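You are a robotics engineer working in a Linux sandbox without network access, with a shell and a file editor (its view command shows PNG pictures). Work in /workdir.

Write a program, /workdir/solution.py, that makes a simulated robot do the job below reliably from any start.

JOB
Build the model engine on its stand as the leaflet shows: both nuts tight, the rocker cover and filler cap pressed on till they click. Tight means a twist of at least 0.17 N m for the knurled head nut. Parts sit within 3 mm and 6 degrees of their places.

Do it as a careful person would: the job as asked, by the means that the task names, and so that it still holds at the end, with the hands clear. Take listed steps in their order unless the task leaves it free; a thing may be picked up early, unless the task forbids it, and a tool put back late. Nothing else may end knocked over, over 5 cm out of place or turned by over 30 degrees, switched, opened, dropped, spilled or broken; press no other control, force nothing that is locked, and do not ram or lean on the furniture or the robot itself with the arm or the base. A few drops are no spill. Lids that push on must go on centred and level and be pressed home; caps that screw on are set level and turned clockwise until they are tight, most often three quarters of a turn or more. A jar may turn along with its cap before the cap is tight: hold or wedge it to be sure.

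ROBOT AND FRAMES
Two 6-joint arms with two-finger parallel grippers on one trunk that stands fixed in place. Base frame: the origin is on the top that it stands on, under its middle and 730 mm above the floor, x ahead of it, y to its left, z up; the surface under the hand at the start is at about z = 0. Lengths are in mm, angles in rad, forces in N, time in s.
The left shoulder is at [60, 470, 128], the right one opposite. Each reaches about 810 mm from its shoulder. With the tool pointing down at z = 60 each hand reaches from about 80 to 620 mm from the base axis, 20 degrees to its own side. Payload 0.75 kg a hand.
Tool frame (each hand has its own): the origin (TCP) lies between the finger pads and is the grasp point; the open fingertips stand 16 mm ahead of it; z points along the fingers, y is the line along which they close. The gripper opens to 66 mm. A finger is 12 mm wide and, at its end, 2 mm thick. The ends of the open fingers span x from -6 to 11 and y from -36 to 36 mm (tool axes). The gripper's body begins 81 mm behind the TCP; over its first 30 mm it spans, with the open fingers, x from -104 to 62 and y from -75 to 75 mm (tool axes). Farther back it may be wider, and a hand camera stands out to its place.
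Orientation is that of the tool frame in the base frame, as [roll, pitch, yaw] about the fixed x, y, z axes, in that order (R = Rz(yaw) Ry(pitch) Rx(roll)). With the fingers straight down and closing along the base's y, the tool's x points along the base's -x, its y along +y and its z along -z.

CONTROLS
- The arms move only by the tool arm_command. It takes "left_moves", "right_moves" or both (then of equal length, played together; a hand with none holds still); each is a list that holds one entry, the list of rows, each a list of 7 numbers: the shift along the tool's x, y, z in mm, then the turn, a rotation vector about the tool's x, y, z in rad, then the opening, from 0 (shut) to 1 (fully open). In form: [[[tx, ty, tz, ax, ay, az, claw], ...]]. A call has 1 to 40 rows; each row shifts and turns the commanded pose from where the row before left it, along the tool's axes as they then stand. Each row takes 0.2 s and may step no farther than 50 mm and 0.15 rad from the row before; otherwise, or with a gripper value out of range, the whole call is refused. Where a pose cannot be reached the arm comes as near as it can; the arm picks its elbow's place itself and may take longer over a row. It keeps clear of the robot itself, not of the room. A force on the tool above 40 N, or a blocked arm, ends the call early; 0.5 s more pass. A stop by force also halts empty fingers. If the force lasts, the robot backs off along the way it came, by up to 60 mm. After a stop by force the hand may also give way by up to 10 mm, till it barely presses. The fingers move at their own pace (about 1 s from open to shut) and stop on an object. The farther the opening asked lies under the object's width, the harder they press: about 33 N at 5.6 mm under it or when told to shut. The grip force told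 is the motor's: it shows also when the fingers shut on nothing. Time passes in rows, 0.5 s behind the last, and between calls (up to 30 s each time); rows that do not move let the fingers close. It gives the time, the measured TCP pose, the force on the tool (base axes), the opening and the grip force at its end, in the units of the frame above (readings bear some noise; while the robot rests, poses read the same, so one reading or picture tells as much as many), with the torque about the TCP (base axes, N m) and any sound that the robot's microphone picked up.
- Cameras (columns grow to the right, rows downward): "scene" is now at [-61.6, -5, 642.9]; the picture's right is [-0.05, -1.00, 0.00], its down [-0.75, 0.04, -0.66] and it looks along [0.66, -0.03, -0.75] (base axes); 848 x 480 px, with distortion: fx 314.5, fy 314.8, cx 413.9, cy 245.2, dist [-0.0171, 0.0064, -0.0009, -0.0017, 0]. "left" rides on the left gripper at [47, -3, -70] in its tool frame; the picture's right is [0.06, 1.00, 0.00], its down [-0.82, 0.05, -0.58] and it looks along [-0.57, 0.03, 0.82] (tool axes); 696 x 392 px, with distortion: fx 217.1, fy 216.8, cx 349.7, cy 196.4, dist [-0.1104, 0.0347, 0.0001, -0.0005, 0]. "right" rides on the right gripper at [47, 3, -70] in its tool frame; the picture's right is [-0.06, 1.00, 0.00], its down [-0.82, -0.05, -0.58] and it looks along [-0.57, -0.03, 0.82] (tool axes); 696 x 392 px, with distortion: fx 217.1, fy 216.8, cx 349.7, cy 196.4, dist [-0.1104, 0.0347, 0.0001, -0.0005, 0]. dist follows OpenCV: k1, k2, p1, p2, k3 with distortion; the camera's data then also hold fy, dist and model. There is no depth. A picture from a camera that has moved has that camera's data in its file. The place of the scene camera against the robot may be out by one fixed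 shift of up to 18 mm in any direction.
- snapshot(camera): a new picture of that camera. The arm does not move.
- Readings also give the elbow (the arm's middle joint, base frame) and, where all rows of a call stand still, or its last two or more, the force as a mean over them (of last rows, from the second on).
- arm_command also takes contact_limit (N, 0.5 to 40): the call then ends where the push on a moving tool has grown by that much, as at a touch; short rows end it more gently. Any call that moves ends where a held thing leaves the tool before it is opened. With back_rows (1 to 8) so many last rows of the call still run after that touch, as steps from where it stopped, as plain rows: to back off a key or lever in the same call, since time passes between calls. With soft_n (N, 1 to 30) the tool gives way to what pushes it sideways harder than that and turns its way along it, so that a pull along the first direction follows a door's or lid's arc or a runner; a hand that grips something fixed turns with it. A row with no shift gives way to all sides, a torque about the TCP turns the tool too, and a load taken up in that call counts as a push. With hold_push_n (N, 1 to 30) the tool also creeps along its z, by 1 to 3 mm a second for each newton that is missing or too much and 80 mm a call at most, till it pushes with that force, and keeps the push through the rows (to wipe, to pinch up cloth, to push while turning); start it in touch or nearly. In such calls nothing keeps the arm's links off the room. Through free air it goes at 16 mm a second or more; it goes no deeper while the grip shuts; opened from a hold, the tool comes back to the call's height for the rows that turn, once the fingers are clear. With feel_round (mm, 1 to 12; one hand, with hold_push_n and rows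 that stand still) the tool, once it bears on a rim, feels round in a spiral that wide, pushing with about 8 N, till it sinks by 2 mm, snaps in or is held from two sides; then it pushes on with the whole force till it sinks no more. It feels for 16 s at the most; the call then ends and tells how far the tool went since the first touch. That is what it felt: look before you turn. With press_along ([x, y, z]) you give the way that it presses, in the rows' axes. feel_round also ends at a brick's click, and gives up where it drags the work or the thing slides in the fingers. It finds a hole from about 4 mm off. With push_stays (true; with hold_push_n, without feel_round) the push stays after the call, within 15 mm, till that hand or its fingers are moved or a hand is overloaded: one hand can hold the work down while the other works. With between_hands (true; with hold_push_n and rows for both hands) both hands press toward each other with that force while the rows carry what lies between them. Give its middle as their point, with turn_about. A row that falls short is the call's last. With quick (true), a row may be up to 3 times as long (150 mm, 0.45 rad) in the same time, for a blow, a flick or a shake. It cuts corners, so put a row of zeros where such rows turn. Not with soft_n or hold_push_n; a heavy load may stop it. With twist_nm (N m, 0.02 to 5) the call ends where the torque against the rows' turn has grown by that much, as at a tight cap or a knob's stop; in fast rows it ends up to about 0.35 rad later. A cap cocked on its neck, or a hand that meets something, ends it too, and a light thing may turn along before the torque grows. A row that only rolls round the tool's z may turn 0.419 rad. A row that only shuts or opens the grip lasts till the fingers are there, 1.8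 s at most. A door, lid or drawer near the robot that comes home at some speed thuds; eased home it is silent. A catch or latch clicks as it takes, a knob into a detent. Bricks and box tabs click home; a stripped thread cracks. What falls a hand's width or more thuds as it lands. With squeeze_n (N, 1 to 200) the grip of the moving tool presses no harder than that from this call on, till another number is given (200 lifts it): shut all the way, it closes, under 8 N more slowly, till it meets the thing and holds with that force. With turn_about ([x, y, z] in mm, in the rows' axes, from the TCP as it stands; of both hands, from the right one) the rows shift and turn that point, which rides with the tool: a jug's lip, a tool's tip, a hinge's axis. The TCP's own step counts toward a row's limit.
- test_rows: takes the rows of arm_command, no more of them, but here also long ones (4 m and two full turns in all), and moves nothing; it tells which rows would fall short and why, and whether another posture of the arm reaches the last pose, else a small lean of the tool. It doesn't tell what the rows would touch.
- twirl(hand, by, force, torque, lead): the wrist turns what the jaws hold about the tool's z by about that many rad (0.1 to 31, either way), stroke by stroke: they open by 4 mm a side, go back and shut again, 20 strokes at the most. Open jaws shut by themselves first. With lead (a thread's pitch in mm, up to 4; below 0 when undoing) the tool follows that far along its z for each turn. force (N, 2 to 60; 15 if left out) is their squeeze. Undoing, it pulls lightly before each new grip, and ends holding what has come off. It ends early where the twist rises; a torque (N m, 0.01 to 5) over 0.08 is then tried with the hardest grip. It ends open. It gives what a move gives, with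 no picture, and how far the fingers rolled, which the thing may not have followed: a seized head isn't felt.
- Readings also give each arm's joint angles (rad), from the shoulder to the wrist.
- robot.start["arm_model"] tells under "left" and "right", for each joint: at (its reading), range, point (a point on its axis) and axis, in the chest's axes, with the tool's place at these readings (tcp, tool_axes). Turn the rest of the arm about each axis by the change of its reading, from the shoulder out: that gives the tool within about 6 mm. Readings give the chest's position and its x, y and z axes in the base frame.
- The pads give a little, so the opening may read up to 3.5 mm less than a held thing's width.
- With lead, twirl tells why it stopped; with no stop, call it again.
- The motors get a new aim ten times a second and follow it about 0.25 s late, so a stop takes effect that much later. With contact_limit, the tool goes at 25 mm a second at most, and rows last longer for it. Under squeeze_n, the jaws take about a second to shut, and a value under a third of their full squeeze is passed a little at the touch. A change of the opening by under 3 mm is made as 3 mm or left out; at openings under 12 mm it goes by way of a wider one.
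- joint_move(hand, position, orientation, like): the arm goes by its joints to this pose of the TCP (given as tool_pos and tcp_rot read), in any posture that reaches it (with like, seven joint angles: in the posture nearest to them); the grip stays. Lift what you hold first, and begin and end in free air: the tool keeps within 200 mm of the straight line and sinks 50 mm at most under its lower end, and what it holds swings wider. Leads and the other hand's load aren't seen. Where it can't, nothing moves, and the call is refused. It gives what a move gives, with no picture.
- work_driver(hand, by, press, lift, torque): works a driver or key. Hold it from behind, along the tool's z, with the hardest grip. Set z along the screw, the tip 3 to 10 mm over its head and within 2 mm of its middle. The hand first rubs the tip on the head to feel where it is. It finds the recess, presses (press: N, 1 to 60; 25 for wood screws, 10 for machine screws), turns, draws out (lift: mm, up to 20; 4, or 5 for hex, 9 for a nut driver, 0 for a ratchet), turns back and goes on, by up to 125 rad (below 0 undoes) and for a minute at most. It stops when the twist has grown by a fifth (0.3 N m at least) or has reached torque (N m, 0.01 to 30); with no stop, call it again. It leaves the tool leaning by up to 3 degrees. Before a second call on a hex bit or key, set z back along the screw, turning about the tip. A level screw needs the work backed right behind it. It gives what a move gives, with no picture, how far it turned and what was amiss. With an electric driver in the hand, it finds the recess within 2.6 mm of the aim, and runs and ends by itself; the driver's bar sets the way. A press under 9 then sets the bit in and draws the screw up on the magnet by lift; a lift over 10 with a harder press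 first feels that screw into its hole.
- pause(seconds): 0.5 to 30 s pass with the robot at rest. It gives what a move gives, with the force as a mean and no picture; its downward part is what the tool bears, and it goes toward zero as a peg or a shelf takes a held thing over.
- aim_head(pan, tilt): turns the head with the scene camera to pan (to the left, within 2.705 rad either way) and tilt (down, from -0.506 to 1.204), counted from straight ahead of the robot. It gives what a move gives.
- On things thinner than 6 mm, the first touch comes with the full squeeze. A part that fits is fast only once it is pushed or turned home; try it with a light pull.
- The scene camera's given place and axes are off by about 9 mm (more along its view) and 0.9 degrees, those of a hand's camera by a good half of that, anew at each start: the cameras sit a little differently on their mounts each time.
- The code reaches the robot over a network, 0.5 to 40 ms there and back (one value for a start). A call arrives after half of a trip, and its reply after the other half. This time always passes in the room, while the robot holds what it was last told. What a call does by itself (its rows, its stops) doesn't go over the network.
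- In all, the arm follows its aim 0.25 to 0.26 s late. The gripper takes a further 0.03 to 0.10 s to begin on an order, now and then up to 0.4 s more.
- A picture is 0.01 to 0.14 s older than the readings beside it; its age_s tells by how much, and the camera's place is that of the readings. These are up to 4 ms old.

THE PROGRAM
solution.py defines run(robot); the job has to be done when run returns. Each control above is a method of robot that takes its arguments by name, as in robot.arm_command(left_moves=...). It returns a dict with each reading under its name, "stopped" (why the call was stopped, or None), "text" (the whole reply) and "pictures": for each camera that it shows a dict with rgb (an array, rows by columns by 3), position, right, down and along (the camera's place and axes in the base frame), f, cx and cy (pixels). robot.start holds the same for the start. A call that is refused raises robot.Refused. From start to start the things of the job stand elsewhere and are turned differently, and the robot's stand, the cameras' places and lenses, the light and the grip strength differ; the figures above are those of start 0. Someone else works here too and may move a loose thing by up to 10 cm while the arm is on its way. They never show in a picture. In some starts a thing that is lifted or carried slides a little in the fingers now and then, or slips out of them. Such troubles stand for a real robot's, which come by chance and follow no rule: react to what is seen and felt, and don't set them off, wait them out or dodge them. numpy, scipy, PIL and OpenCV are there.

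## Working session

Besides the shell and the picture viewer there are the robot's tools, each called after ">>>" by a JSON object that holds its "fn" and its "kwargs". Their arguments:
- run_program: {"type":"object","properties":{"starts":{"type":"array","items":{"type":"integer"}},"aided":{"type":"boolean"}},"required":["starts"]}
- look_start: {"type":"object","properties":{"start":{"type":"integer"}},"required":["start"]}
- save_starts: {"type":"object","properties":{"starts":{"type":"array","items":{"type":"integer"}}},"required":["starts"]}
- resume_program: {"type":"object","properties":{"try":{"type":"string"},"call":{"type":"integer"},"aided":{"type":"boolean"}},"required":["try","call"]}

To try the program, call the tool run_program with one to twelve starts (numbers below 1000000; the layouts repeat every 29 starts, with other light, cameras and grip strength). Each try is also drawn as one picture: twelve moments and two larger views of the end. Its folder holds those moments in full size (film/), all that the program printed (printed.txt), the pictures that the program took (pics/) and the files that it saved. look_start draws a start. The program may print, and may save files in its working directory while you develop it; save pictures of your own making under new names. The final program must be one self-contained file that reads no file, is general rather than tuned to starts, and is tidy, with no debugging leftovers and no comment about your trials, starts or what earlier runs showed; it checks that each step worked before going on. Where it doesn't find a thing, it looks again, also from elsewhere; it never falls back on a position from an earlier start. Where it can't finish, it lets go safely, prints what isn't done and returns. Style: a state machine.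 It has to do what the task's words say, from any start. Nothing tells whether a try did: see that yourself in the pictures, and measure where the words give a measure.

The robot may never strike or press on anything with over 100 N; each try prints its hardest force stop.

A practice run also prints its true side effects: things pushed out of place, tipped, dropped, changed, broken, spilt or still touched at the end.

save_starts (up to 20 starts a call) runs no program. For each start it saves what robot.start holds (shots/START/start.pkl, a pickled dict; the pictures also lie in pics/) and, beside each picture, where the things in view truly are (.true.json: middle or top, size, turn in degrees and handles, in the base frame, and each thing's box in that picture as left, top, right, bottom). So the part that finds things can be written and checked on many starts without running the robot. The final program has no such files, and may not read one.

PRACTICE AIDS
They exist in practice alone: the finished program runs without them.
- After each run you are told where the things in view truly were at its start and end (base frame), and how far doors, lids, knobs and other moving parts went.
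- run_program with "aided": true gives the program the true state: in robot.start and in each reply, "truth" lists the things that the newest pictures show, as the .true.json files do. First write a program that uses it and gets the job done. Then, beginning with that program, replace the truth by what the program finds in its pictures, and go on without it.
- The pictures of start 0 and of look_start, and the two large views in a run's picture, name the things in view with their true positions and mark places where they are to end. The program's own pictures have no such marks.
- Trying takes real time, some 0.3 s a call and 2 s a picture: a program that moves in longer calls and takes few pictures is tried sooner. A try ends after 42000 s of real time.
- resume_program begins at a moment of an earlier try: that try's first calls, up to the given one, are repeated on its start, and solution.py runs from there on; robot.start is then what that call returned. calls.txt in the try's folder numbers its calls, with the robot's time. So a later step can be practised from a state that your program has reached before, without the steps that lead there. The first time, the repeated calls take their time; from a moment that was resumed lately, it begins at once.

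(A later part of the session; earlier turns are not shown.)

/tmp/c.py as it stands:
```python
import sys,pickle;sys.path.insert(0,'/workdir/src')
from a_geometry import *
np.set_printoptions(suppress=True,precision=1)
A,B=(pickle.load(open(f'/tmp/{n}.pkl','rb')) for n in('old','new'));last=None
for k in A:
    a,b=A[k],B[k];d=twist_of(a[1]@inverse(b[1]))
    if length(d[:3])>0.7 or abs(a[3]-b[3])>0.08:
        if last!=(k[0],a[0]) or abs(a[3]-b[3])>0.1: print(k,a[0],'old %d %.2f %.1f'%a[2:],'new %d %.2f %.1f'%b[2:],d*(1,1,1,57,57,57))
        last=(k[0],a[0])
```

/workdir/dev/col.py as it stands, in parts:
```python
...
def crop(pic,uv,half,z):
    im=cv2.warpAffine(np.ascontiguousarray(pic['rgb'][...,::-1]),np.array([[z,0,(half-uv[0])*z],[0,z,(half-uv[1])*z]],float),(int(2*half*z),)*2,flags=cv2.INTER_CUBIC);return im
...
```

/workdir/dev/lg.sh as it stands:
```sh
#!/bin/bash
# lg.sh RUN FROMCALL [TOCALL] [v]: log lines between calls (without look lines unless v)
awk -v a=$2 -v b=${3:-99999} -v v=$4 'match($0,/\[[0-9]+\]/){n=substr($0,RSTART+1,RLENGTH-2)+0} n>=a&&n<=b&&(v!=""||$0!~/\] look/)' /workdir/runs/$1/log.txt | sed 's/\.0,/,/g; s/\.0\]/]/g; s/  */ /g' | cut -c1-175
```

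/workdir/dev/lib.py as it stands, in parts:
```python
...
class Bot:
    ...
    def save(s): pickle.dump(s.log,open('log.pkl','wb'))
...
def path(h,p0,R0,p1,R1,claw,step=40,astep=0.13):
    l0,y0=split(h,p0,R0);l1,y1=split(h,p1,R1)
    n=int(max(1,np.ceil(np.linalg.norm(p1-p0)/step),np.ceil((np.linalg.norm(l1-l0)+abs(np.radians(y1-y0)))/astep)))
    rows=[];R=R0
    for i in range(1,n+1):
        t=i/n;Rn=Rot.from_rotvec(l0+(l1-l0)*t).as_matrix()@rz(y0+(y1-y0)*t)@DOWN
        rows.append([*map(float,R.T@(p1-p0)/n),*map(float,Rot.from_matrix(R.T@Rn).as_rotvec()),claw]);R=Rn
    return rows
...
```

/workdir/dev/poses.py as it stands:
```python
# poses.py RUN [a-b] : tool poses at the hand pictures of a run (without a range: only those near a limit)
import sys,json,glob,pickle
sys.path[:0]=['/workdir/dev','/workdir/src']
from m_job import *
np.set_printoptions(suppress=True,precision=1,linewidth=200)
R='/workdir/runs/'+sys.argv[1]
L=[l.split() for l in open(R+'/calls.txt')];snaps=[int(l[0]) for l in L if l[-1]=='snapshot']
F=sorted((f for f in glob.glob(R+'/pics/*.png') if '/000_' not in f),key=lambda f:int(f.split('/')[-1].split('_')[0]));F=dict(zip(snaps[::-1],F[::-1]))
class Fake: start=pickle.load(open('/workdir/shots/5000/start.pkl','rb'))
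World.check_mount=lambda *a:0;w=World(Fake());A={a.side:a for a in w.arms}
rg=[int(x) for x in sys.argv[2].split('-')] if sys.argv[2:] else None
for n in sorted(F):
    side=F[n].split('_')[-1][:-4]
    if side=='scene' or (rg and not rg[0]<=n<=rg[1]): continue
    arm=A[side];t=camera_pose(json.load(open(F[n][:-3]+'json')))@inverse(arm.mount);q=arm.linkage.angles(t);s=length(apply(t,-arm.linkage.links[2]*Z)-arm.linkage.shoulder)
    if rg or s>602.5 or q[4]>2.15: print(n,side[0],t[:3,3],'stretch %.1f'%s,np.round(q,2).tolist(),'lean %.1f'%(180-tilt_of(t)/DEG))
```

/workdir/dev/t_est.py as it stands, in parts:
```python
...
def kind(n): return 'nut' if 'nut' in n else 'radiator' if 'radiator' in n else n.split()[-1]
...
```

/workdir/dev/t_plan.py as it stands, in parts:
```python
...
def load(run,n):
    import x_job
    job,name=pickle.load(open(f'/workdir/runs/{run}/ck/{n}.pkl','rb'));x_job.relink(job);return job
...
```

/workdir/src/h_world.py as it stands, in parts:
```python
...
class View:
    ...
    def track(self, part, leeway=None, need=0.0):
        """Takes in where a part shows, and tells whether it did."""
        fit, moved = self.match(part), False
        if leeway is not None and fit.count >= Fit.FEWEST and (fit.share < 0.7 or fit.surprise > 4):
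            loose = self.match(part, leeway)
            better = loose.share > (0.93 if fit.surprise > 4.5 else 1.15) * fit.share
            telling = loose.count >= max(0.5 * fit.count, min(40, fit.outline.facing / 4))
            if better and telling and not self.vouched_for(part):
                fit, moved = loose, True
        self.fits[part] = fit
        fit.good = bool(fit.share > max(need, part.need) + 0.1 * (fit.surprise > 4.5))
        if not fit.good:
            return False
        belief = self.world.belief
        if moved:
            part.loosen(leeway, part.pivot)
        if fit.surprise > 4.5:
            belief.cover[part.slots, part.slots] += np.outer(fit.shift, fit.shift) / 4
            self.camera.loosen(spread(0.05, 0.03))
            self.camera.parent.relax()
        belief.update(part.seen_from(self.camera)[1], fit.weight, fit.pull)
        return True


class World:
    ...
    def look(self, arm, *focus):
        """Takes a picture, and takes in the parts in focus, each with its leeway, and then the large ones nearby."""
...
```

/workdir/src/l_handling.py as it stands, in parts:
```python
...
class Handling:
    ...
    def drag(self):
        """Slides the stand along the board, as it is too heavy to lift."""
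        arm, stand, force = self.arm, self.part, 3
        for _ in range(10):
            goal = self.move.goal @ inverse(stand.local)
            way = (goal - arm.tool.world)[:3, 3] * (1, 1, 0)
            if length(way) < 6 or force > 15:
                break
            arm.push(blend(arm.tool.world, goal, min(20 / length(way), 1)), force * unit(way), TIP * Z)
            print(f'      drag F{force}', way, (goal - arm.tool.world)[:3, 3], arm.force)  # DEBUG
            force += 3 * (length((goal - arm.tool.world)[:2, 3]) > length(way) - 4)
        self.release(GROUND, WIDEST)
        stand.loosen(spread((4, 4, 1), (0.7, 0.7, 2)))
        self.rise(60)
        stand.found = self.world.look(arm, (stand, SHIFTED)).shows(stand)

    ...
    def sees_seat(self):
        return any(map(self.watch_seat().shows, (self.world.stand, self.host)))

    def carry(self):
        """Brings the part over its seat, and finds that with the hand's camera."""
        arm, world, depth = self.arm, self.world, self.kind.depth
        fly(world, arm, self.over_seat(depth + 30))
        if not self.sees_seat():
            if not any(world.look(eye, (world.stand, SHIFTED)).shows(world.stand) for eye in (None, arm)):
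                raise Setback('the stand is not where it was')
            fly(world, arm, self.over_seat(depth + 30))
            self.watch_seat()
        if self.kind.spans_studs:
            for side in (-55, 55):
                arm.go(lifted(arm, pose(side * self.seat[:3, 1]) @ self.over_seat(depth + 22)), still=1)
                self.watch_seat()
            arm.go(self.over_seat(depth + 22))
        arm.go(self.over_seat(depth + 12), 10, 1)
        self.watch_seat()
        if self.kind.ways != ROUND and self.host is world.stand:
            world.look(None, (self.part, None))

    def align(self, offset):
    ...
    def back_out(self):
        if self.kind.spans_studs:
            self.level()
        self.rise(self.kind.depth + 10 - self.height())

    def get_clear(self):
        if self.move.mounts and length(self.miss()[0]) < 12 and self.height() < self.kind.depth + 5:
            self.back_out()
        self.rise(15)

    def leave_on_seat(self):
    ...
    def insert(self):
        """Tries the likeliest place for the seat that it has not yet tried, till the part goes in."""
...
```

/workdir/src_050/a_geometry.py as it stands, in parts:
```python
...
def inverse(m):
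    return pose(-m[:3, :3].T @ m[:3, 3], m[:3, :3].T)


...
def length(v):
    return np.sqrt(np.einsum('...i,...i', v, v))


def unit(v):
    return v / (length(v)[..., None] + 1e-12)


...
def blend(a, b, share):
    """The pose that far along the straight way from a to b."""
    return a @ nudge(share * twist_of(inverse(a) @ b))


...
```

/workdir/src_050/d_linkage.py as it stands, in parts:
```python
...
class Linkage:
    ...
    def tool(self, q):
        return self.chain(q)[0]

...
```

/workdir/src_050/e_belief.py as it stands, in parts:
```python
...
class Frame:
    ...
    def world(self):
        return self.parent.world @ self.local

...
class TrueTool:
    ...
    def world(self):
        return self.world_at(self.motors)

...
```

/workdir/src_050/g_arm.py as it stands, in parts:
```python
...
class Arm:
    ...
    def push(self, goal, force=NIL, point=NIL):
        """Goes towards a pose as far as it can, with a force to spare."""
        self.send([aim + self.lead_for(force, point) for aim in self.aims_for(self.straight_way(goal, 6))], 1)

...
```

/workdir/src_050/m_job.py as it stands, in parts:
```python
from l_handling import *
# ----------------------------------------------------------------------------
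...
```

```bash
cd /workdir && for x in "041_start155 90 99" "050_start240 966 985" "041_start124 962 976" "041_start139 796 812"; do set -- $x; echo "--- $x"; dev/lg.sh $1 $2 $3 v | sed -e 's/ \+/ /g' | cut -c1-150 | grep -v sink; python3 - $1 $2 $3 <<'E'
import sys,pickle
c,v=pickle.load(open(f'/workdir/runs/{sys.argv[1]}/rec.pkl','rb'))
print([(x[0],t['tilt']) for x in c if int(sys.argv[2])<=x[0]<=int(sys.argv[3]) and x[1]=='snapshot' for t in x[4] or [] if ('radiator' if '155' in sys.argv[1] else 'stack') in t['name']])
E
done
```

```text
--- 041_start155 90 99
 [91] look l diator:46,0.90,0.5 stand:67,0.62,0.5 head:20,0.86,0.7
 align [0. 0. 0.] [ 2.6 1.2 -0. ] 0.4 3.5
 [93] look l diator:45,0.92,0.2 stand:63,0.71,0.3 head:27,0.89,0.3
 align [0. 0. 0.] [ 0.2 0.6 -0. ] 0.1 4.9
 [98] look l diator:39,0.74,2.4 stand:76,0.71,0.2 head:22,0.82,0.4
 end -2.0 [-1.7 -1.6 0. ] 4.3
== [99] t=164 real=278 CHECK radiator me [ 400.6 -112.3 70.1] z25.1 y95.3 T0.2 | true [397, -115, 70] [25, 116] y-85.0 T5
[(91, 1), (93, 0), (98, 5)]
--- 050_start240 966 985
 [966] look r stack:57,0.64,1.7
 [968] look r stack:59,0.60,1.7
== [968] t=1031 real=2678 INSERT exhaust stack me [ 250.7 -336.9 73.6] z43.6 y0.2 T0.7 | true [249, -339, 74] [44, 104] y-129.0 T1
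 [970] look r stack:59,0.66,1.1 stand:72,0.71,0.7 head:56,0.57,1.7
 [972] look r stack:58,0.63,0.9 stand:74,0.72,0.6 head:54,0.48,0.6
 [974] look r stack:58,0.68,0.6 stand:78,0.74,1.0 head:42,0.56,0.4 cover:19,0.79,0.9
 align [0. 0. 0.] [-0.3 1.8 -0. ] 0.0 1.8
 [976] look r stack:58,0.72,0.6 stand:87,0.69,0.8 head:45,0.55,1.0 cover:18,0.85,1.4
 align [0. 0. 0.] [-1.4 0.7 -0. ] 0.0 4.3
 [978] look r stack:58,0.71,0.3 stand:74,0.69,0.6 head:45,0.55,0.9 cover:16,0.81,0.7
 align [0. 0. 0.] [-0.1 0.2 -0. ] -0.0 3.0
 [983] look r stack:59,0.75,1.3 stand:83,0.63,0.8 head:36,0.57,1.4
 end 0.5 [1.4 1.3 0. ] 0.0
== [984] t=1047 real=2716 CHECK exhaust stack me [325.1 -73.6 142. ] z112.0 y14.9 T0.1 | true [324, -75, 143] [113, 173] y-116.0 T0
[(966, 1), (968, 1), (970, 0), (972, 1), (974, 1), (976, 1), (978, 1), (983, 0)]
--- 041_start124 962 976
 [970] look r stack:60,0.48,2.1 stand:91,0.77,0.6 head:24,0.74,1.5 block:18,0.97,0.5
 end -1.0 [-1.2 -2.4 -0. ] 0.9
== [971] t=1159 real=3298 CHECK exhaust stack me [327.2 -73.9 141.8] z111.8 y14.4 T0.3 | true [326, -75, 143] [113, 173] y-117.0 T0
 [973] look r stand:97,0.71,1.1 stack:88,0.71,3.3 block:14,0.96,0.6 head:53,0.61,0.8 cover:30,0.88,3.2
 share 0.71
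 seated True [-0. 0.6 0.1 -0.4 -0.1 0. ]
 seated True [-0. 0.6 0.1 -0.4 -0.1 0. ]
== [973] t=1160 real=3300 CHOOSE air cleaner 
[(970, 0), (973, 0)]
--- 041_start139 796 812
 [797] look r stack:57,0.65,1.0 stand:48,0.51,1.3 block:25,0.95,2.2
== [797] t=969 real=2651 INSERT exhaust stack me [ 385.8 -247.3 74.4] z44.4 y-1.3 T0.3 | true [382, -252, 75] [45, 105] y49.0 T0
 [799] look r stack:57,0.66,0.5 stand:45,0.62,0.4 head:108,0.58,0.3 cover:51,0.93,0.8
 [801] look r stack:56,0.62,0.4 stand:48,0.58,0.6 head:92,0.64,0.4 cover:64,0.93,0.9
 [803] look r stack:54,0.56,0.4 stand:47,0.64,0.7 head:89,0.64,0.3 cover:61,0.92,0.5
 align [0. 0. 0.] [-2. 2.1 0. ] -0.0 7.4
 [805] look r stack:55,0.59,0.3 stand:51,0.61,1.3 head:88,0.63,2.3 cover:48,0.93,0.7
 align [0. 0. 0.] [-1.1 0.2 0. ] 0.0 4.7
 [807] look r stack:54,0.63,0.4 stand:48,0.60,1.1 head:90,0.62,0.5 cover:60,0.95,0.6
 align [0. 0. 0.] [ 0.4 -0.3 -0. ] 0.0 3.8
[(797, 0), (799, 0), (801, 0), (803, 1), (805, 1), (807, 1)]
```

```bash
cd /workdir && cat dev/ov.py | head -30; grep -n -A14 "def stack_shape" src/c_kit.py; python3 dev/ov.py 041_start139 803 && python3 - <<'E'
from PIL import Image
a=Image.open('/workdir/pics/a.png');print(a.size);a.crop((250,90,450,290)).resize((700,700),Image.LANCZOS).save('/tmp/1.png')
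E
python3 dev/ov.py 050_start240 972 && python3 - <<'E'
from PIL import Image
a=Image.open('/workdir/pics/a.png');b=Image.new('RGB',(1400,700));b.paste(Image.open('/tmp/1.png'),(0,0));b.paste(a.crop((250,90,450,290)).resize((700,700),Image.LANCZOS),(700,0));b.save('/workdir/pics/a.png')
E
```

```text
# usage: ov.py run [-z zoom] [-c cols] [-p partname] [-n] calls...
import sys,pickle,glob,cv2,numpy as np,argparse
sys.path.insert(0,'/workdir/dev')
from plot import grid
ap=argparse.ArgumentParser();ap.add_argument('run');ap.add_argument('calls',nargs='+');ap.add_argument('-z',type=float,default=1);ap.add_argument('-c',type=int,default=2);ap.add_argument('-p');ap.add_argument('-n',action='store_true');ap.add_argument('-s',type=int,default=400);a=ap.parse_args()
from runs import Run;R=Run(a.run);V={v[0]:v for v in R.views};ims=[];ns=[]
for c in a.calls: ns+=[n for n in V if int(c.split('-')[0])<=n<=int(c.split('-')[-1])]
for n in ns:
    _,cam,fs=V[n][:3];im=cv2.imread(R.files[n]);im=(255*(im/255.)**.75).astype(np.uint8);z=a.z;o=np.zeros(2);size=(int(696*z),int(392*z))
    if cam=='scene': o=np.array([76,44.])
    if a.p:
        f=[f for f in fs if a.p in f[0]];size=(a.s,a.s);o=((f[0][1].min(0)+f[0][1].max(0))/2 if f else np.array([348,150]))-a.s/2/z
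    im=cv2.warpAffine(im,np.array([[z,0,-o[0]*z],[0,z,-o[1]*z]],float),size,flags=cv2.INTER_CUBIC if z>1 else cv2.INTER_AREA)
    for f in ([] if a.n else fs):
        for p,h in zip((f[1]-o)*z,f[2] if f[2] is not None else np.ones(len(f[1]))): cv2.circle(im,(int(p[0]*16),int(p[1]*16)),12 if z<=1 else 18,((0,255,0) if f[6] is not False else (0,255,255)) if h>.5 else (255,0,255),-1,cv2.LINE_AA,4)
    if cam!='scene': im=cv2.rotate(im,cv2.ROTATE_180)
    cv2.putText(im,str(n),(4,16),0,.6,(0,255,255),2);ims.append(im)
grid(ims,min(a.c,len(ims)))
253:def stack_shape():
254-    s = Shape()
255-    s.drum(0, 0, 7.5, 0, 22)
256-    s.drum(0, 0, 9, 20, 45)
257-    s.drum(0, 0, 5.5, 43, 60)
258-    s.circle(0, 0, 60, 4.1, 18, DARK)
259-    s.circle(0, 0, 60, 5.55, 18, ANY, 'far')
260-    s.rod(0, 0, 50, 60, 5.55, 4, ANY)
261-    s.rod(0, 0, 21, 45, 8.9, 10, ANY)
262-    s.circle(0, 0, 45, 9, 24, ANY)
263-    s.rod(0, 0, 0, 16, 7.45, 6, ANY)
264-    s.circle(0, 0, 0, 7.45, 14, ANY, 'foot')
265-    s.sleeve((8, 28, 38, 55), 5.5, GREY)
266-    return s
267-
(696, 392)
```

View /workdir/pics/a.png

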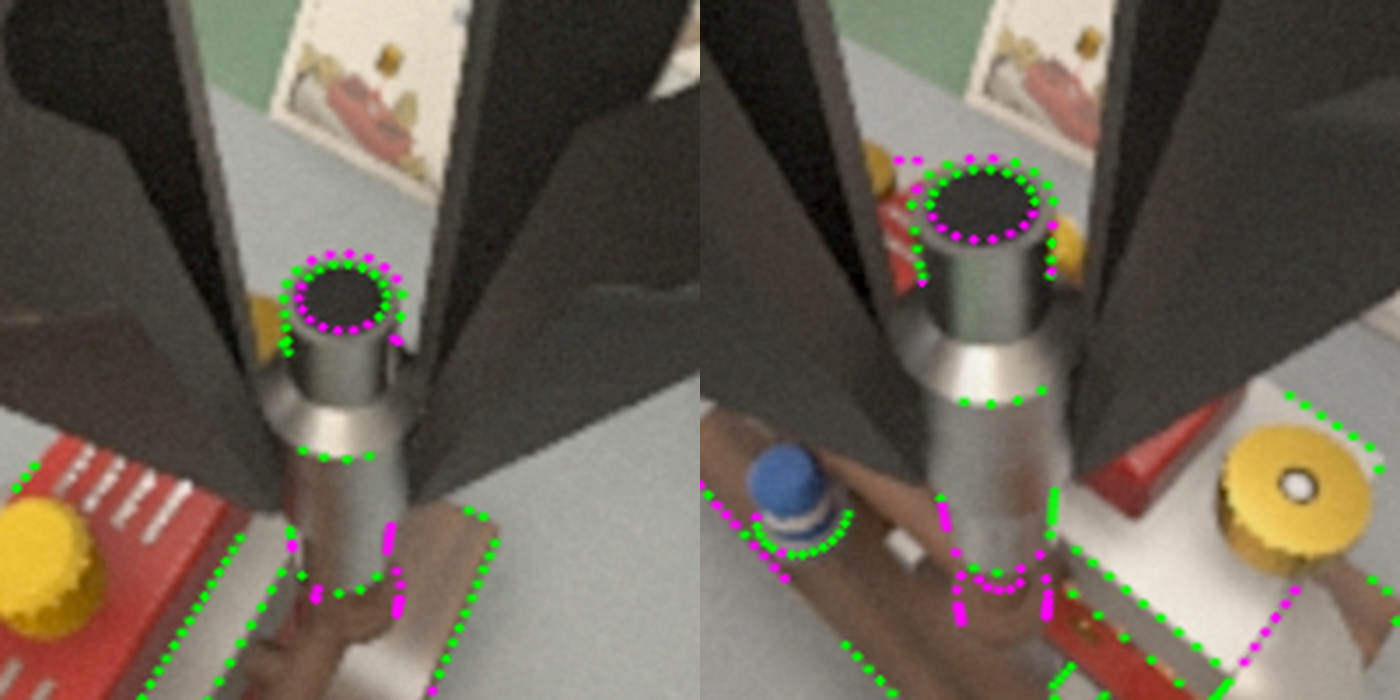

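```bash
cd /workdir && cat > /tmp/e.py <<'E'
import sys;sys.path.insert(0,'/workdir/dev');from sub import *
sub('h_world',"(0.93 if fit.surprise > 4.5 else 1.15)","(0.93 if fit.surprise > 4.5 else 1.45 if part.held else 1.15)")
sub('l_handling','''        if self.kind.ways != ROUND and self.host is world.stand:
            world.look(None, (self.part, None))
''','''        self.watch_from_afar()

    def watch_from_afar(self):
        """The scene camera sees from the side how a large part hangs in the fingers."""
        if self.kind.ways != ROUND and self.host is self.world.stand:
            self.world.look(None, (self.part, SLID))
''')
sub('l_handling','''            self.back_out()
            if not self.sees_seat():''','''            self.back_out()
            self.watch_from_afar()
            if not self.sees_seat():''')
E
python3 /tmp/e.py; export OMP_NUM_THREADS=1; python3 dev/t_held.py /workdir/src /tmp/new.pkl runs/050_* runs/041_* runs/040_* & python3 dev/t_reach.py 2 3 5 6 7 10 21 24 28 | cut -c1-110; wait; python3 /tmp/c.py; grep -E "==|move|drag" runs/050_start263/log.txt | sed -n 3,34p | sed -e 's/ \+/ /g' | cut -c1-170
```

```text
2 MOVE piston l1.1 97mm -3 MOVE stand r8.1 60mm -24 iator:l0.9/1/587 block:l2.7/31/587 iston:l1.8/21/571 iston
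3 MOVE stand r4.7 42mm -24 iator:l2.8/40/571 ilter:l1.8/10/578 block:l1.8/20/576 iston:l1.8/20/573 iston:l1.2/
5 MOVE stand r3.7 30mm -12 iator:l3.0/41/584 block:l3.2/41/579 iston:l1.4/11/584 iston:l1.3/11/578 iston:l1.4/
6 MOVE stand r4.3 42mm -24 iator:l2.8/40/576 block:l2.2/20/588 iston:l1.8/20/574 iston:l1.2/10/584 iston:>l1.0
7 MOVE stand r3.7 20mm -24 iator:l2.8/40/579 ilter:>l2.2/20/587 block:l1.8/20/580 iston:l1.9/20/583 iston:l1.0
10 iator:l3.6/40/592 ilter:>r3.4/0/584 iston:r0.5/0/579 iston:l1.5/20/577 iston:>l1.2/10/574 asket:l1.8/20/583
21 MOVE stand l4.7 42mm 0 iator:l2.4/30/584 block:l1.9/20/583 iston:l1.6/10/584 iston:l1.0/10/572 iston:l0.8/0
24 iator:l2.2/30/573 ilter:l2.4/30/575 block:l1.1/10/575 iston:l1.6/10/589 iston:l0.5/0/578 nut:r0.7/0/581 sta
28 iator:l2.3/30/581 block:l1.8/20/571 iston:l1.6/10/583 iston:l0.9/0/585 iston:>l0.7/0/576 asket:l1.2/10/582 
/workdir/src/m_job.py 3578
('050_start231', 85) radiator old 45 0.80 0.4 new 45 0.65 0.2 [ 0.   0.  -0.6 -2.  -0.  -0.2]
('050_start260', 78) radiator old 44 0.85 1.7 new 47 0.62 1.9 [-0.3  0.1 -4.3  2.2  0.5  0.1]
('050_start260', 80) radiator old 44 0.86 0.4 new 47 0.66 1.2 [-0.4  0.2 -3.6  3.4  0.4  0.2]
('050_start260', 82) radiator old 44 0.91 0.2 new 43 0.78 1.0 [-0.3  0.2 -3.   3.6  0.3  0.2]
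('050_start260', 84) radiator old 44 0.93 0.4 new 43 0.78 1.1 [-0.3  0.1 -2.6  3.5  0.2  0.1]
('050_start266', 1015) exhaust stack old 59 0.72 4.6 new 60 0.69 0.7 [-1.2  0.  -0.1  0.   1.5  0. ]
('050_start266', 1061) air cleaner old 46 0.65 0.6 new 45 0.54 0.4 [ 0.9  0.4 -1.1  1.4 -1.8  0. ]
('041_start124', 970) exhaust stack old 52 0.58 0.9 new 50 0.82 1.9 [ 1.2  0.6  3.2  1.8 -3.9  0. ]
('041_start155', 98) radiator old 40 0.77 4.2 new 33 0.64 1.7 [-10.3  -1.2   2.7  -0.6  10.8   2.7]
('041_start155', 598) gasket old 146 0.36 4.5 new 182 0.64 2.3 [ -0.7  -0.   -0.4  -2.7 -13.4  -0.6]
('041_start155', 600) gasket old 187 0.34 3.5 new 190 0.62 0.4 [ -0.6  -0.   -0.4  -2.8 -13.3  -0.6]
('041_start155', 603) gasket old 180 0.38 4.5 new 190 0.63 0.3 [ -0.5  -0.   -0.4  -2.8 -13.4  -0.6]
('040_start124', 887) filler cap old 17 0.74 1.2 new 15 0.64 0.2 [-0.1 -0.6 -0.4 -6.7  2.6  0. ]
('040_start124', 915) filler cap old 15 0.81 2.9 new 15 0.69 1.8 [ 0.1 -0.6  0.  -6.5 -1.6 -0.1]
('040_start124', 920) filler cap old 16 0.85 0.5 new 15 0.71 0.4 [ 0.2 -0.7 -0.1 -6.4 -1.5 -0.1]
('040_start138', 870) air cleaner old 51 0.66 0.2 new 53 0.56 0.2 [-0.2 -0.2  0.3 -0.5  0.7  0. ]
('040_start138', 874) air cleaner old 51 0.66 0.1 new 53 0.51 0.1 [-0.  -0.3  0.4 -0.8  0.  -0. ]
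== [27] t=57 real=78 SEARCH radiator 
== [63] t=126 real=158 CHOOSE radiator 
== [136] t=126 real=168 PICK radiator me [228.7 -43. 21. ] z9.0 y-0.1 T0.0 | true [232.0, -45.0, 21.0] [9.0, 33.0] y-72.0 T0
 move piston left cost 1.1 mounts False lean [0, 0] goal [269.1 35.8 9. ] T0
== [152] t=153 real=188 SET_DOWN radiator me [229.2 -44.4 56.1] z44.1 y0.2 T0.6 | true [232.0, -46.0, 56.0] [44.0, 68.0] y-72.0 T0
== [161] t=163 real=201 CHOOSE radiator me [269.3 37.8 20.9] z8.9 y0.2 T0.0 | true [272.0, 36.0, 21.0] [9.0, 33.0] y-72.0 T0
== [161] t=163 real=203 PICK radiator me [ 258.8 -160.5 37.6] z7.7 y-6.1 T0.9 | true [261.0, -163.0, 69.0] [6.0, 131.0] y-6.0 T1
 move stand right cost 5.4 mounts False lean [9, 9] goal [ 246.2 -125. 7.7] T1
== [171] t=176 real=219 DRAG radiator me [ 258.7 -160.9 37.5] z7.6 y-6.2 T0.7 | true [261.0, -164.0, 69.0] [6.0, 131.0] y-6.0 T1
 drag F3 [-21.4 35.5 0. ] [-12. 21.2 0.2] [ 1. -6.6 3.8]
 drag F3 [-12. 21.2 0. ] [-3.7 6.2 0.8] [ 1.8 -8.8 8.2]
 drag F3 [-3.7 6.2 0. ] [ 6. -3. 0.4] [-0.6 -1.6 -7.2]
 drag F6 [ 6. -3. 0.] [-7.1 4.4 0.5] [-1. 4.7 -5.4]
 drag F9 [-7.1 4.4 0. ] [19.4 -9. 0.7] [ 0. -0.1 -0.6]
 drag F12 [19.4 -9. 0. ] [-8.2 6.7 0.9] [-6. 4. -3.1]
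 drag F12 [-8.2 6.7 0. ] [ 24.9 -13.1 0.9] [ 0. -2.2 0.5]
 drag F15 [ 24.9 -13.1 0. ] [-8.1 6.2 1.2] [-6.2 3.8 -3. ]
 drag F15 [-8.1 6.2 0. ] [ 33. -15.3 0.3] [-1.1 -5.4 -0.4]
== [183] t=195 real=279 CHOOSE radiator me [ 201.7 -105.6 36. ] z6.2 y-26.9 T1.2 | true [204.0, -108.0, 68.0] [3.0, 133.0] y-27.0 T2
== [194] t=195 real=281 PICK radiator me [450.2 286. 54.2] z9.2 y89.8 T0.1 | true [452.0, 283.0, 54.0] [9.0, 99.0] y-90.0 T0
 move radiator left cost 0.7 mounts True lean [0, 1] goal [122.7 -65.3 20.1] T1
== [206] t=209 real=303 INSERT radiator me [449.2 285.2 89.1] z44.1 y90.4 T0.5 | true [451.0, 282.0, 89.0] [44.0, 134.0] y-90.0 T0
== [221] t=226 real=336 CHECK radiator me [119.4 -66.5 64.2] z19.3 y153.3 T2.1 | true [124.0, -68.0, 63.0] [18.0, 109.0] y-27.0 T2
== [223] t=228 real=342 CHOOSE oil filter 
== [242] t=228 real=345 PICK oil filter me [261. 109.9 26.1] z9.1 y-0.6 T0.0 | true [264.0, 108.0, 26.0] [9.0, 43.0] y72.0 T0
 move oil filter right cost 2.3 mounts True lean [20, 21] goal [ 143. -124.2 20. ] T2
== [254] t=246 real=365 INSERT oil filter me [259.2 108.4 59.5] z42.5 y-0.3 T0.3 | true [263.0, 106.0, 60.0] [43.0, 77.0] y73.0 T1
== [269] t=263 real=402 CHECK oil filter me [ 142.8 -122.3 36.4] z19.5 y32.0 T2.5 | true [146.0, -125.0, 36.0] [19.0, 54.0] y106.0 T3
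== [271] t=264 real=408 CHOOSE block 
== [280] t=264 real=409 PICK block me [475.1 168.5 30.1] z9.1 y90.3 T0.1 | true [477.0, 165.0, 30.0] [9.0, 51.0] y-90.0 T0
 move block left cost 2.6 mounts True lean [30, 32] goal [ 208.8 -108.5 50.3] T2
== [292] t=284 real=434 INSERT block me [473. 171.6 62.3] z41.3 y90.0 T0.4 | true [475.0, 168.0, 62.0] [41.0, 84.0] y-90.0 T1
```

```bash
cd /workdir && cat > /tmp/e.py <<'E'
import sys;sys.path.insert(0,'/workdir/dev');from sub import *
sub('h_world',"1.45 if part.held","1.35 if part.held")
sub('l_handling','''        for _ in range(10):
            goal = self.move.goal @ inverse(stand.local)
            way = (goal - arm.tool.world)[:3, 3] * (1, 1, 0)
            if length(way) < 6 or force > 15:
                break
            arm.push(blend(arm.tool.world, goal, min(20 / length(way), 1)), force * unit(way), TIP * Z)
            print(f'      drag F{force}', way, (goal - arm.tool.world)[:3, 3], arm.force)  # DEBUG
            force += 3 * (length((goal - arm.tool.world)[:2, 3]) > length(way) - 4)
''','''        goal = self.move.goal @ inverse(stand.local)
        heading = unit((goal - arm.tool.world)[:3, 3] * (1, 1, 0))
        while (left := (goal - arm.tool.world)[:3, 3] @ heading) > 6 and force <= 15:
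            arm.push(blend(arm.tool.world, goal, min(20 / left, 1)), force * heading, TIP * Z)
            print(f'      drag F{force} {left:.0f}', (goal - arm.tool.world)[:3, 3], arm.force)  # DEBUG
            force += 2 * ((goal - arm.tool.world)[:3, 3] @ heading > left - 4)
''')
E
python3 /tmp/e.py; grep -h -A5 "DRAG" runs/050_*/log.txt runs/041_*/log.txt | grep -E "drag|DRAG" | sed -e 's/ \+/ /g' | cut -c1-70 | tr '\n' '|' | sed 's/==/\n/g' | cut -c40-330; grep -E "CHECK" runs/050_start263/log.txt | sed -e 's/ \+/ /g' | cut -c1-170;  python3 - <<'E'
import pickle
c,v=pickle.load(open('/workdir/runs/050_start263/rec.pkl','rb'));last=None
for x in c:
    for t in (x[4] or []) if x[1]=='snapshot' else []:
        if 'stand' in t['name'] and (last is None or max(abs(a-b) for a,b in zip(last,t['centre']))>2): last=t['centre'];print(x[0],last,t['yaw'],t['tilt'],end='; ')
E
```

```text
368.7 7.3 39. ] z9.0 y-171.8 | drag F3 [-20.7 -34.2 -0. ] [-11.7 -15. 1.3] [ 6.5 10.2 0.1]| drag F3 [-11.7 -15. 0. ] [-0.5 4.3 2.6] [6.7 9.2 0.2]|
377.9 -30. 38.7] z8.7 y-178.7| drag F3 [-18.6 -3.3 -0. ] [-2.2 1.5 1.9] [ 3.5 -3. 0.2]|
368.5 7.6 38.8] z8.8 y-171.9 | drag F3 [-29.3 -27. -0. ] [-18.4 -11.9 0.9] [ 6.5 9. -1.5]| drag F3 [-18.4 -11.9 0. ] [-5.2 1.5 1.6] [ 6.7 8.1 -0.5]|
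377.3 -30.2 38.6] z8.6 y-179.| drag F3 [-18.7 -4.3 0. ] [-2.1 2.7 3.4] [ 3.7 -2.2 0.6]|
[ 258.7 -160.9 37.5] z7.6 y-6| drag F3 [-21.4 35.5 0. ] [-12. 21.2 0.2] [ 1. -6.6 3.8]| drag F3 [-12. 21.2 0. ] [-3.7 6.2 0.8] [ 1.8 -8.8 8.2]| drag F3 [-3.7 6.2 0. ] [ 6. -3. 0.4] [-0.6 -1.6 -7.2]| drag F6 [ 6. -3. 0.] [-7.1 4.4 0.5] [-1. 4.7 -5.4]| drag F9 [-7.1 4.4 0. ] [19.4 -9. 0.7] [ 
258.6 -90.9 38. ] z7.9 y-170.| drag F3 [-5.2 20.1 -0. ] [ 3.3 2.2 -0.1] [ -1.5 -10.6 2.4]|
[259.2 -90.6 37.9] z7.8 y-170| drag F3 [-5.1 20.1 -0. ] [ 2.9 1.6 -0.1] [ -3. -12.6 3.9]|
390.2 -53.3 38.9] z8.8 y-69.4| drag F3 [-14.6 -14.5 0. ] [-1.4 0.2 0.2] [ 8.1 8.2 -0.6]|
409. -30.9 38.9] z8.9 y95.5 T| drag F3 [-19.7 5.8 -0. ] [-6.2 -3.1 0.6] [ 12.1 -10.9 0.4]| drag F3 [-6.2 -3.1 0. ] [-5.9 -3.1 0.6] [10.2 -6.5 0.8]| drag F6 [-5.9 -3.1 0. ] [31.1 19.2 0.5] [-1.1 0.3 -3.6]| drag F9 [31.1 19.2 0. ] [-2.9 -3.2 2. ] [ 0.5 -9. -1. ]|
406.7 -32. 38.1] z8.1 y-84.7 | drag F3 [-41.2 9.7 -0. ] [-27.9 10.1 -0.9] [ 9.8 5.2 -0.6]| drag F3 [-27.9 10.1 -0. ] [-15.4 8.2 -0.9] [11.3 5.2 -1.3]| drag F3 [-15.4 8.2 -0. ] [-7.7 5.6 -0.7] [10.2 4.4 -0.8]| drag F3 [-7.7 5.6 -0. ] [-6.9 5.5 -0.5] [ 2.9 -6.8 1.3]| drag F6 [-6.9 5.5 -0. ] [
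== [221] t=226 real=336 CHECK radiator me [119.4 -66.5 64.2] z19.3 y153.3 T2.1 | true [124.0, -68.0, 63.0] [18.0, 109.0] y-27.0 T2
== [269] t=263 real=402 CHECK oil filter me [ 142.8 -122.3 36.4] z19.5 y32.0 T2.5 | true [146.0, -125.0, 36.0] [19.0, 54.0] y106.0 T3
== [334] t=336 real=580 CHECK block me [ 207.8 -109.2 71.2] z50.2 y153.0 T2.3 | true [212.0, -112.0, 73.0] [50.0, 96.0] y-27.0 T2
== [417] t=382 real=644 CHECK piston me [ 241.5 -125.9 81.2] z69.2 y-87.0 T2.0 | true [245.0, -129.0, 95.0] [83.0, 108.0] y79.0 T3
== [471] t=425 real=715 CHECK piston me [ 218.8 -114.4 73. ] z61.1 y-11.4 T2.0 | true [221.0, -117.0, 96.0] [83.0, 109.0] y175.0 T3
== [533] t=468 real=798 CHECK piston me [ 196.3 -103.6 72.1] z60.1 y33.5 T2.1 | true [199.0, -106.0, 95.0] [82.0, 108.0] y-149.0 T3
== [596] t=506 real=885 CHECK piston me [173.2 -91.7 78.2] z66.2 y77.8 T2.2 | true [177.0, -95.0, 95.0] [82.0, 107.0] y6.0 T2
== [651] t=563 real=1052 CHECK gasket me [ 206.6 -108.8 92.8] z92.1 y-27.4 T2.2 | true [209.0, -113.0, 105.0] [103.0, 107.0] y152.0 T2
== [704] t=619 real=1233 CHECK head me [ 207.8 -105.8 107.2] z93.6 y-28.0 T2.2 | true [211.0, -107.0, 114.0] [93.0, 136.0] y-28.0 T2
== [884] t=827 real=2710 CHECK nut me [131.6 -83.6 119.8] z112.9 y57.4 T2.1 | true [128.0, -83.0, 118.0] [110.0, 126.0] y-146.0 T3
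== [1157] t=1083 real=3461 CHECK nut me [ 219.7 -148.2 123.5] z116.5 y28.1 T2.5 | true [223.0, -150.0, 124.0] [116.0, 132.0] y-144.0 T3
== [1205] t=1125 real=3557 CHECK rocker cover me [ 173.9 -118.6 121.6] z113.2 y-32.6 T3.0 | true [177.0, -120.0, 126.0] [112.0, 141.0] y147.0 T3
== [1260] t=1158 real=3633 CHECK filler cap me [ 172.4 -116.8 136.9] z130.0 y-1.1 T4.1 | true [176.0, -120.0, 138.0] [130.0, 145.0] y121.0 T4
== [1302] t=1190 real=3708 CHECK exhaust stack me [ 175.5 -164.6 139.3] z109.3 y-17.9 T3.2 | true [179.0, -167.0, 141.0] [110.0, 171.0] y-1.0 T3
== [1365] t=1219 real=3788 CHECK air cleaner me [197.3 -81.3 130.8] z121.8 y42.5 T3.1 | true [200.0, -82.0, 132.0] [122.0, 142.0] y105.0 T3
4 [261.0, -163.0, 69.0] -6.0 1; 183 [204.0, -108.0, 68.0] -27.0 2; 798 [201.0, -108.0, 68.0] -28.0 4; 812 [197.0, -109.0, 67.0] -28.0 4; 820 [194.0, -110.0, 67.0] -27.0 4; 833 [189.0, -111.0, 67.0] -29.0 3; 841 [184.0, -112.0, 67.0] -29.0 3; 850 [180.0, -113.0, 67.0] -29.0 3; 858 [175.0, -113.0, 66.0] -30.0 3; 870 [171.0, -111.0, 66.0] -34.0 3; 1116 [171.0, -114.0, 66.0] -34.0 3; 
```

```bash
cd /workdir && cat > /tmp/e.py <<'E'
import sys;sys.path.insert(0,'/workdir/dev');from sub import *
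sub('l_handling',"@ heading) > 6 and force <= 15:","@ heading) > 9 and force <= 15:")
sub('l_handling',"force += 2 * ((goal","force += 1.5 * ((goal")
E
python3 /tmp/e.py; dev/lg.sh 050_start263 780 884 v | sed -e 's/ \+/ /g' | cut -c1-130; python3 dev/poses.py 050_start263 795-850;  dev/lg.sh 050_start263 1036 1050 v | sed -e 's/ \+/ /g' | cut -c1-170
```

```text
 [781] look r nut:33,0.82,0.3 stand:86,0.82,0.5 diator:54,0.64,2.2 head:193,0.73,0.7
 align [0. 0. 0.] [0.9 0.5 0. ] -0.0 4.1
 [783] look r nut:33,0.74,0.3 stand:88,0.84,0.6 diator:53,0.67,1.1 head:195,0.74,1.2
 align [0. 0. 0.] [0.3 0.5 0. ] 0.0 5.6
 sink 11.6 F0 -> 7.3 [-0.4 0.3 -0. ] [-1.4 -1.2 4.6] 0.1
 [785] look r nut:33,0.76,0.5 stand:91,0.81,0.2 diator:51,0.68,1.2 head:178,0.73,1.1
 end 6.7 [0.2 0.3 0. ] 0.0
== [786] t=645 real=1299 SCREW nut me [156.3 -83.2 118.6] z111.6 y62.2 T2.3 | true [159, -85, 127] [119, 134] y-149.0 T2
 [791] look r stand:35,0.82,1.0 nut:54,0.81,3.1 diator:29,0.83,0.4 head:126,0.77,1.4
 nut miss [0.8 0.2 0.8] [-56.1 0.1 114.1] 2.4
 stroke 2.79 0.13 21.1 [-1. 0.5 22.8]
== [795] t=661 real=1376 SCREW nut me [155.4 -83.7 125.2] z118.2 y62.3 T2.2 | true [159, -85, 126] [119, 134] y-149.0 T2
 [798] look r stand:36,0.79,0.8 nut:54,0.76,4.9 diator:37,0.68,1.0 head:135,0.73,4.8
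 nut miss [0.4 0.9 0.4] [-57.9 -0.9 113.3] 2.0
 stroke 2.79 0.05 21.1 [-0.5 1.5 22.6]
== [802] t=675 real=1445 SCREW nut me [152.5 -83.8 124.2] z117.2 y62.1 T2.4 | true [155, -86, 124] [116, 132] y-57.0 T4
 [805] look r stand:35,0.87,0.8 nut:54,0.83,0.9 diator:42,0.75,1.6 head:135,0.75,2.2
 nut miss [1.1 0.6 1.5] [-57.6 -0.7 113. ] 2.0
 stroke 2.79 0.07 20.9 [-2.8 0.2 23.9]
== [809] t=688 real=1535 SCREW nut me [151.5 -84. 123.8] z116.8 y62.2 T2.4 | true [154, -86, 123] [115, 131] y35.0 T4
 [812] look r stand:33,0.84,1.7 nut:54,0.75,1.3 diator:42,0.65,1.6 head:153,0.73,1.5
 nut miss [0.5 1.4 1.2] [-57.5 -0.6 112.3] 2.2
 nut miss [ 0.5 0.3 -0.1] [-57.5 -0.6 112.3] 2.5
 stroke 2.79 0.06 21.1 [-2.7 0. 22.9]
== [817] t=704 real=1650 SCREW nut me [149.7 -84.8 123. ] z116.0 y62.2 T2.4 | true [151, -87, 122] [114, 130] y125.0 T4
 [820] look r stand:33,0.85,2.5 nut:54,0.78,1.0 diator:41,0.78,2.1 head:167,0.74,2.2
 nut miss [-0.1 -0.7 2.4] [-57.4 -0.5 111.4] 6.5
 nut miss [ 1.5 -0.2 2.7] [-57.4 -0.5 111.4] 9.7
 nut miss [ 0.4 -0.4 2.6] [-57.4 -0.5 111.4] 11.4
 nut miss [0.1 0.7 0.4] [-57.4 -0.5 111.4] 0.9
 stroke 2.79 0.07 21.1 [-6.6 0.3 23. ]
== [830] t=726 real=1875 SCREW nut me [147.5 -86. 121.9] z114.9 y62.3 T2.4 | true [148, -88, 122] [114, 130] y-143.0 T4
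 [833] look r stand:35,0.84,3.0 nut:54,0.74,3.1 diator:37,0.63,2.2 head:170,0.74,3.7
 nut miss [-1.1 1.5 0.8] [-57.3 -0.5 110.8] 1.8
 nut miss [-0.8 0.6 -0.4] [-57.3 -0.5 110.8] 1.8
 stroke 2.79 0.09 20.9 [-7.9 -1.5 22.2]
== [838] t=748 real=2085 SCREW nut me [144.4 -85.9 121.2] z114.2 y60.9 T2.4 | true [144, -88, 121] [113, 129] y-53.0 T3
 [841] look r stand:25,0.85,4.4 nut:54,0.70,2.3 diator:35,0.74,1.5 head:165,0.73,3.8 cover:117,0.86,4.4
 nut miss [-0.5 0.1 2.1] [-57.2 -0.3 110.4] 1.2
 nut miss [-0.8 -0.2 0.2] [-57.2 -0.3 110.4] 2.2
 stroke 2.79 0.08 20.9 [-8. -1.6 22.4]
== [847] t=770 real=2291 SCREW nut me [139.1 -86.4 120.7] z113.7 y59.7 T2.2 | true [139, -89, 120] [112, 128] y39.0 T3
 [850] look r stand:25,0.83,4.1 nut:54,0.78,2.4 diator:38,0.73,2.1 head:150,0.74,2.5 cover:95,0.86,3.1
 nut miss [-0.9 -1.7 1.6] [-57.2 -0.2 110. ] 2.6
 nut miss [-0.2 0.6 0.7] [-57.2 -0.2 110. ] 1.8
 stroke 2.79 0.09 21.2 [-8. -1.5 23.7]
== [855] t=791 real=2478 SCREW nut me [135.6 -86.8 120.1] z113.1 y59.4 T2.1 | true [135, -89, 119] [111, 127] y131.0 T3
 [858] look r stand:25,0.85,4.4 nut:54,0.73,3.2 diator:43,0.81,2.4 head:162,0.75,2.3
 nut miss [-1.7 0.4 0.1] [-57.2 -0.2 109.5] 0.0
 nut miss [0.1 0.7 2.6] [-57.2 -0.2 109.5] 8.7
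 nut miss [-1.1 1.2 1.1] [-57.2 -0.2 109.5] 3.2
 [864] arm_command stopped in row 5 (right hand): the held thing left the tool; the commanded pose is now the measured one {}
 stroke -1.05 -0.03 14.8 [ 2.1 0.2 22.8]
== [867] t=808 real=2581 TIGHTEN nut me [132.6 -86.7 119.5] z112.5 y59.0 T2.2 | true [130, -89, 118] [110, 126] y-135.0 T3
 [870] look r stand:46,0.76,4.0 nut:51,0.74,6.3 diator:41,0.86,3.9 head:153,0.76,6.4 cover:97,0.52,2.9
 nut miss [-3. 1.3 0. ] [-56.4 -0.3 109.9] 1.3
 nut miss [-1.4 1.4 0.6] [-56.4 -0.3 109.9] -0.6
 nut miss [-1.4 1.7 0.2] [-56.4 -0.3 109.9] 3.0
 nut miss [-0.6 -1. 2.7] [-56.4 -0.3 109.9] 8.0
 nut miss [-1.8 0.7 -0.4] [-56.4 -0.3 109.9] 3.0
 tighten [0, 0.07, 0.16, 0.26, 0.27]
== [884] t=827 real=2710 CHECK nut me [131.6 -83.6 119.8] z112.9 y57.4 T2.1 | true [128, -83, 118] [110, 126] y-146.0 T3
798 r [159.1 -81.1 146.3] stretch 451.5 [1.37, 0.35, 1.46, -0.1, 1.31, -1.94] lean 5.8
805 r [157.3 -81.2 147.3] stretch 450.8 [1.38, 0.34, 1.46, -0.11, 1.31, -1.94] lean 6.1
812 r [155.8 -80.9 146. ] stretch 450.3 [1.38, 0.35, 1.47, -0.11, 1.3, -1.94] lean 6.3
820 r [155.6 -82.6 147.5] stretch 449.3 [1.38, 0.34, 1.47, -0.11, 1.31, -1.94] lean 6.5
833 r [152.8 -83.6 144.8] stretch 446.3 [1.39, 0.33, 1.49, -0.12, 1.29, -1.95] lean 6.7
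841 r [148.9 -84.8 144.7] stretch 444.6 [1.4, 0.33, 1.49, -0.12, 1.29, -1.89] lean 6.6
850 r [144.  -85.3 145. ] stretch 443.3 [1.41, 0.32, 1.5, -0.12, 1.29, -1.84] lean 6.7
== [1037] t=890 real=2812 PICK nut me [426. -64.9 16.1] z9.1 y-90.9 T0.0 | true [429, -68, 16] [9, 23] y-173.0 T0
 move nut right cost 0.8 mounts True lean [0, 3] goal [ 222.4 -144. 120.7] T3
 [1040] look r nut:54,0.00,0.3!
 [1042] look r nut:54,0.01,0.6!
== [1042] t=901 real=2828 SEARCH nut me [426. -64.9 16.1] z9.1 y-90.9 T0.0 | true [496, -51, 16] [9, 23] y-175.0 T0
 [1044] look s board:292,0.85,0.7 stand:215,0.87,4.3 diator:92,0.55,0.4 block:19,0.93,1.4 head:271,0.82,1.0 cover:120,0.71,0.2
 inspect [499.3 -46.1 14. ]
 [1046] look r board:46,0.81,1.8
 sight [('nut', 0, 0.77), ('nut', 17, 0.5), ('nut', 180, 0.44), ('nut', 90, 0.28)]
 ADOPT nut 0.77 True me [493.6 -46.3 15.9] z8.9 y0.7 T0.0 | true [496, -51, 16] [9, 23] y-175.0 T0
== [1046] t=909 real=2846 CHOOSE nut me [493.6 -46.3 15.9] z8.9 y0.7 T0.0 | true [496, -51, 16] [9, 23] y-175.0 T0
```

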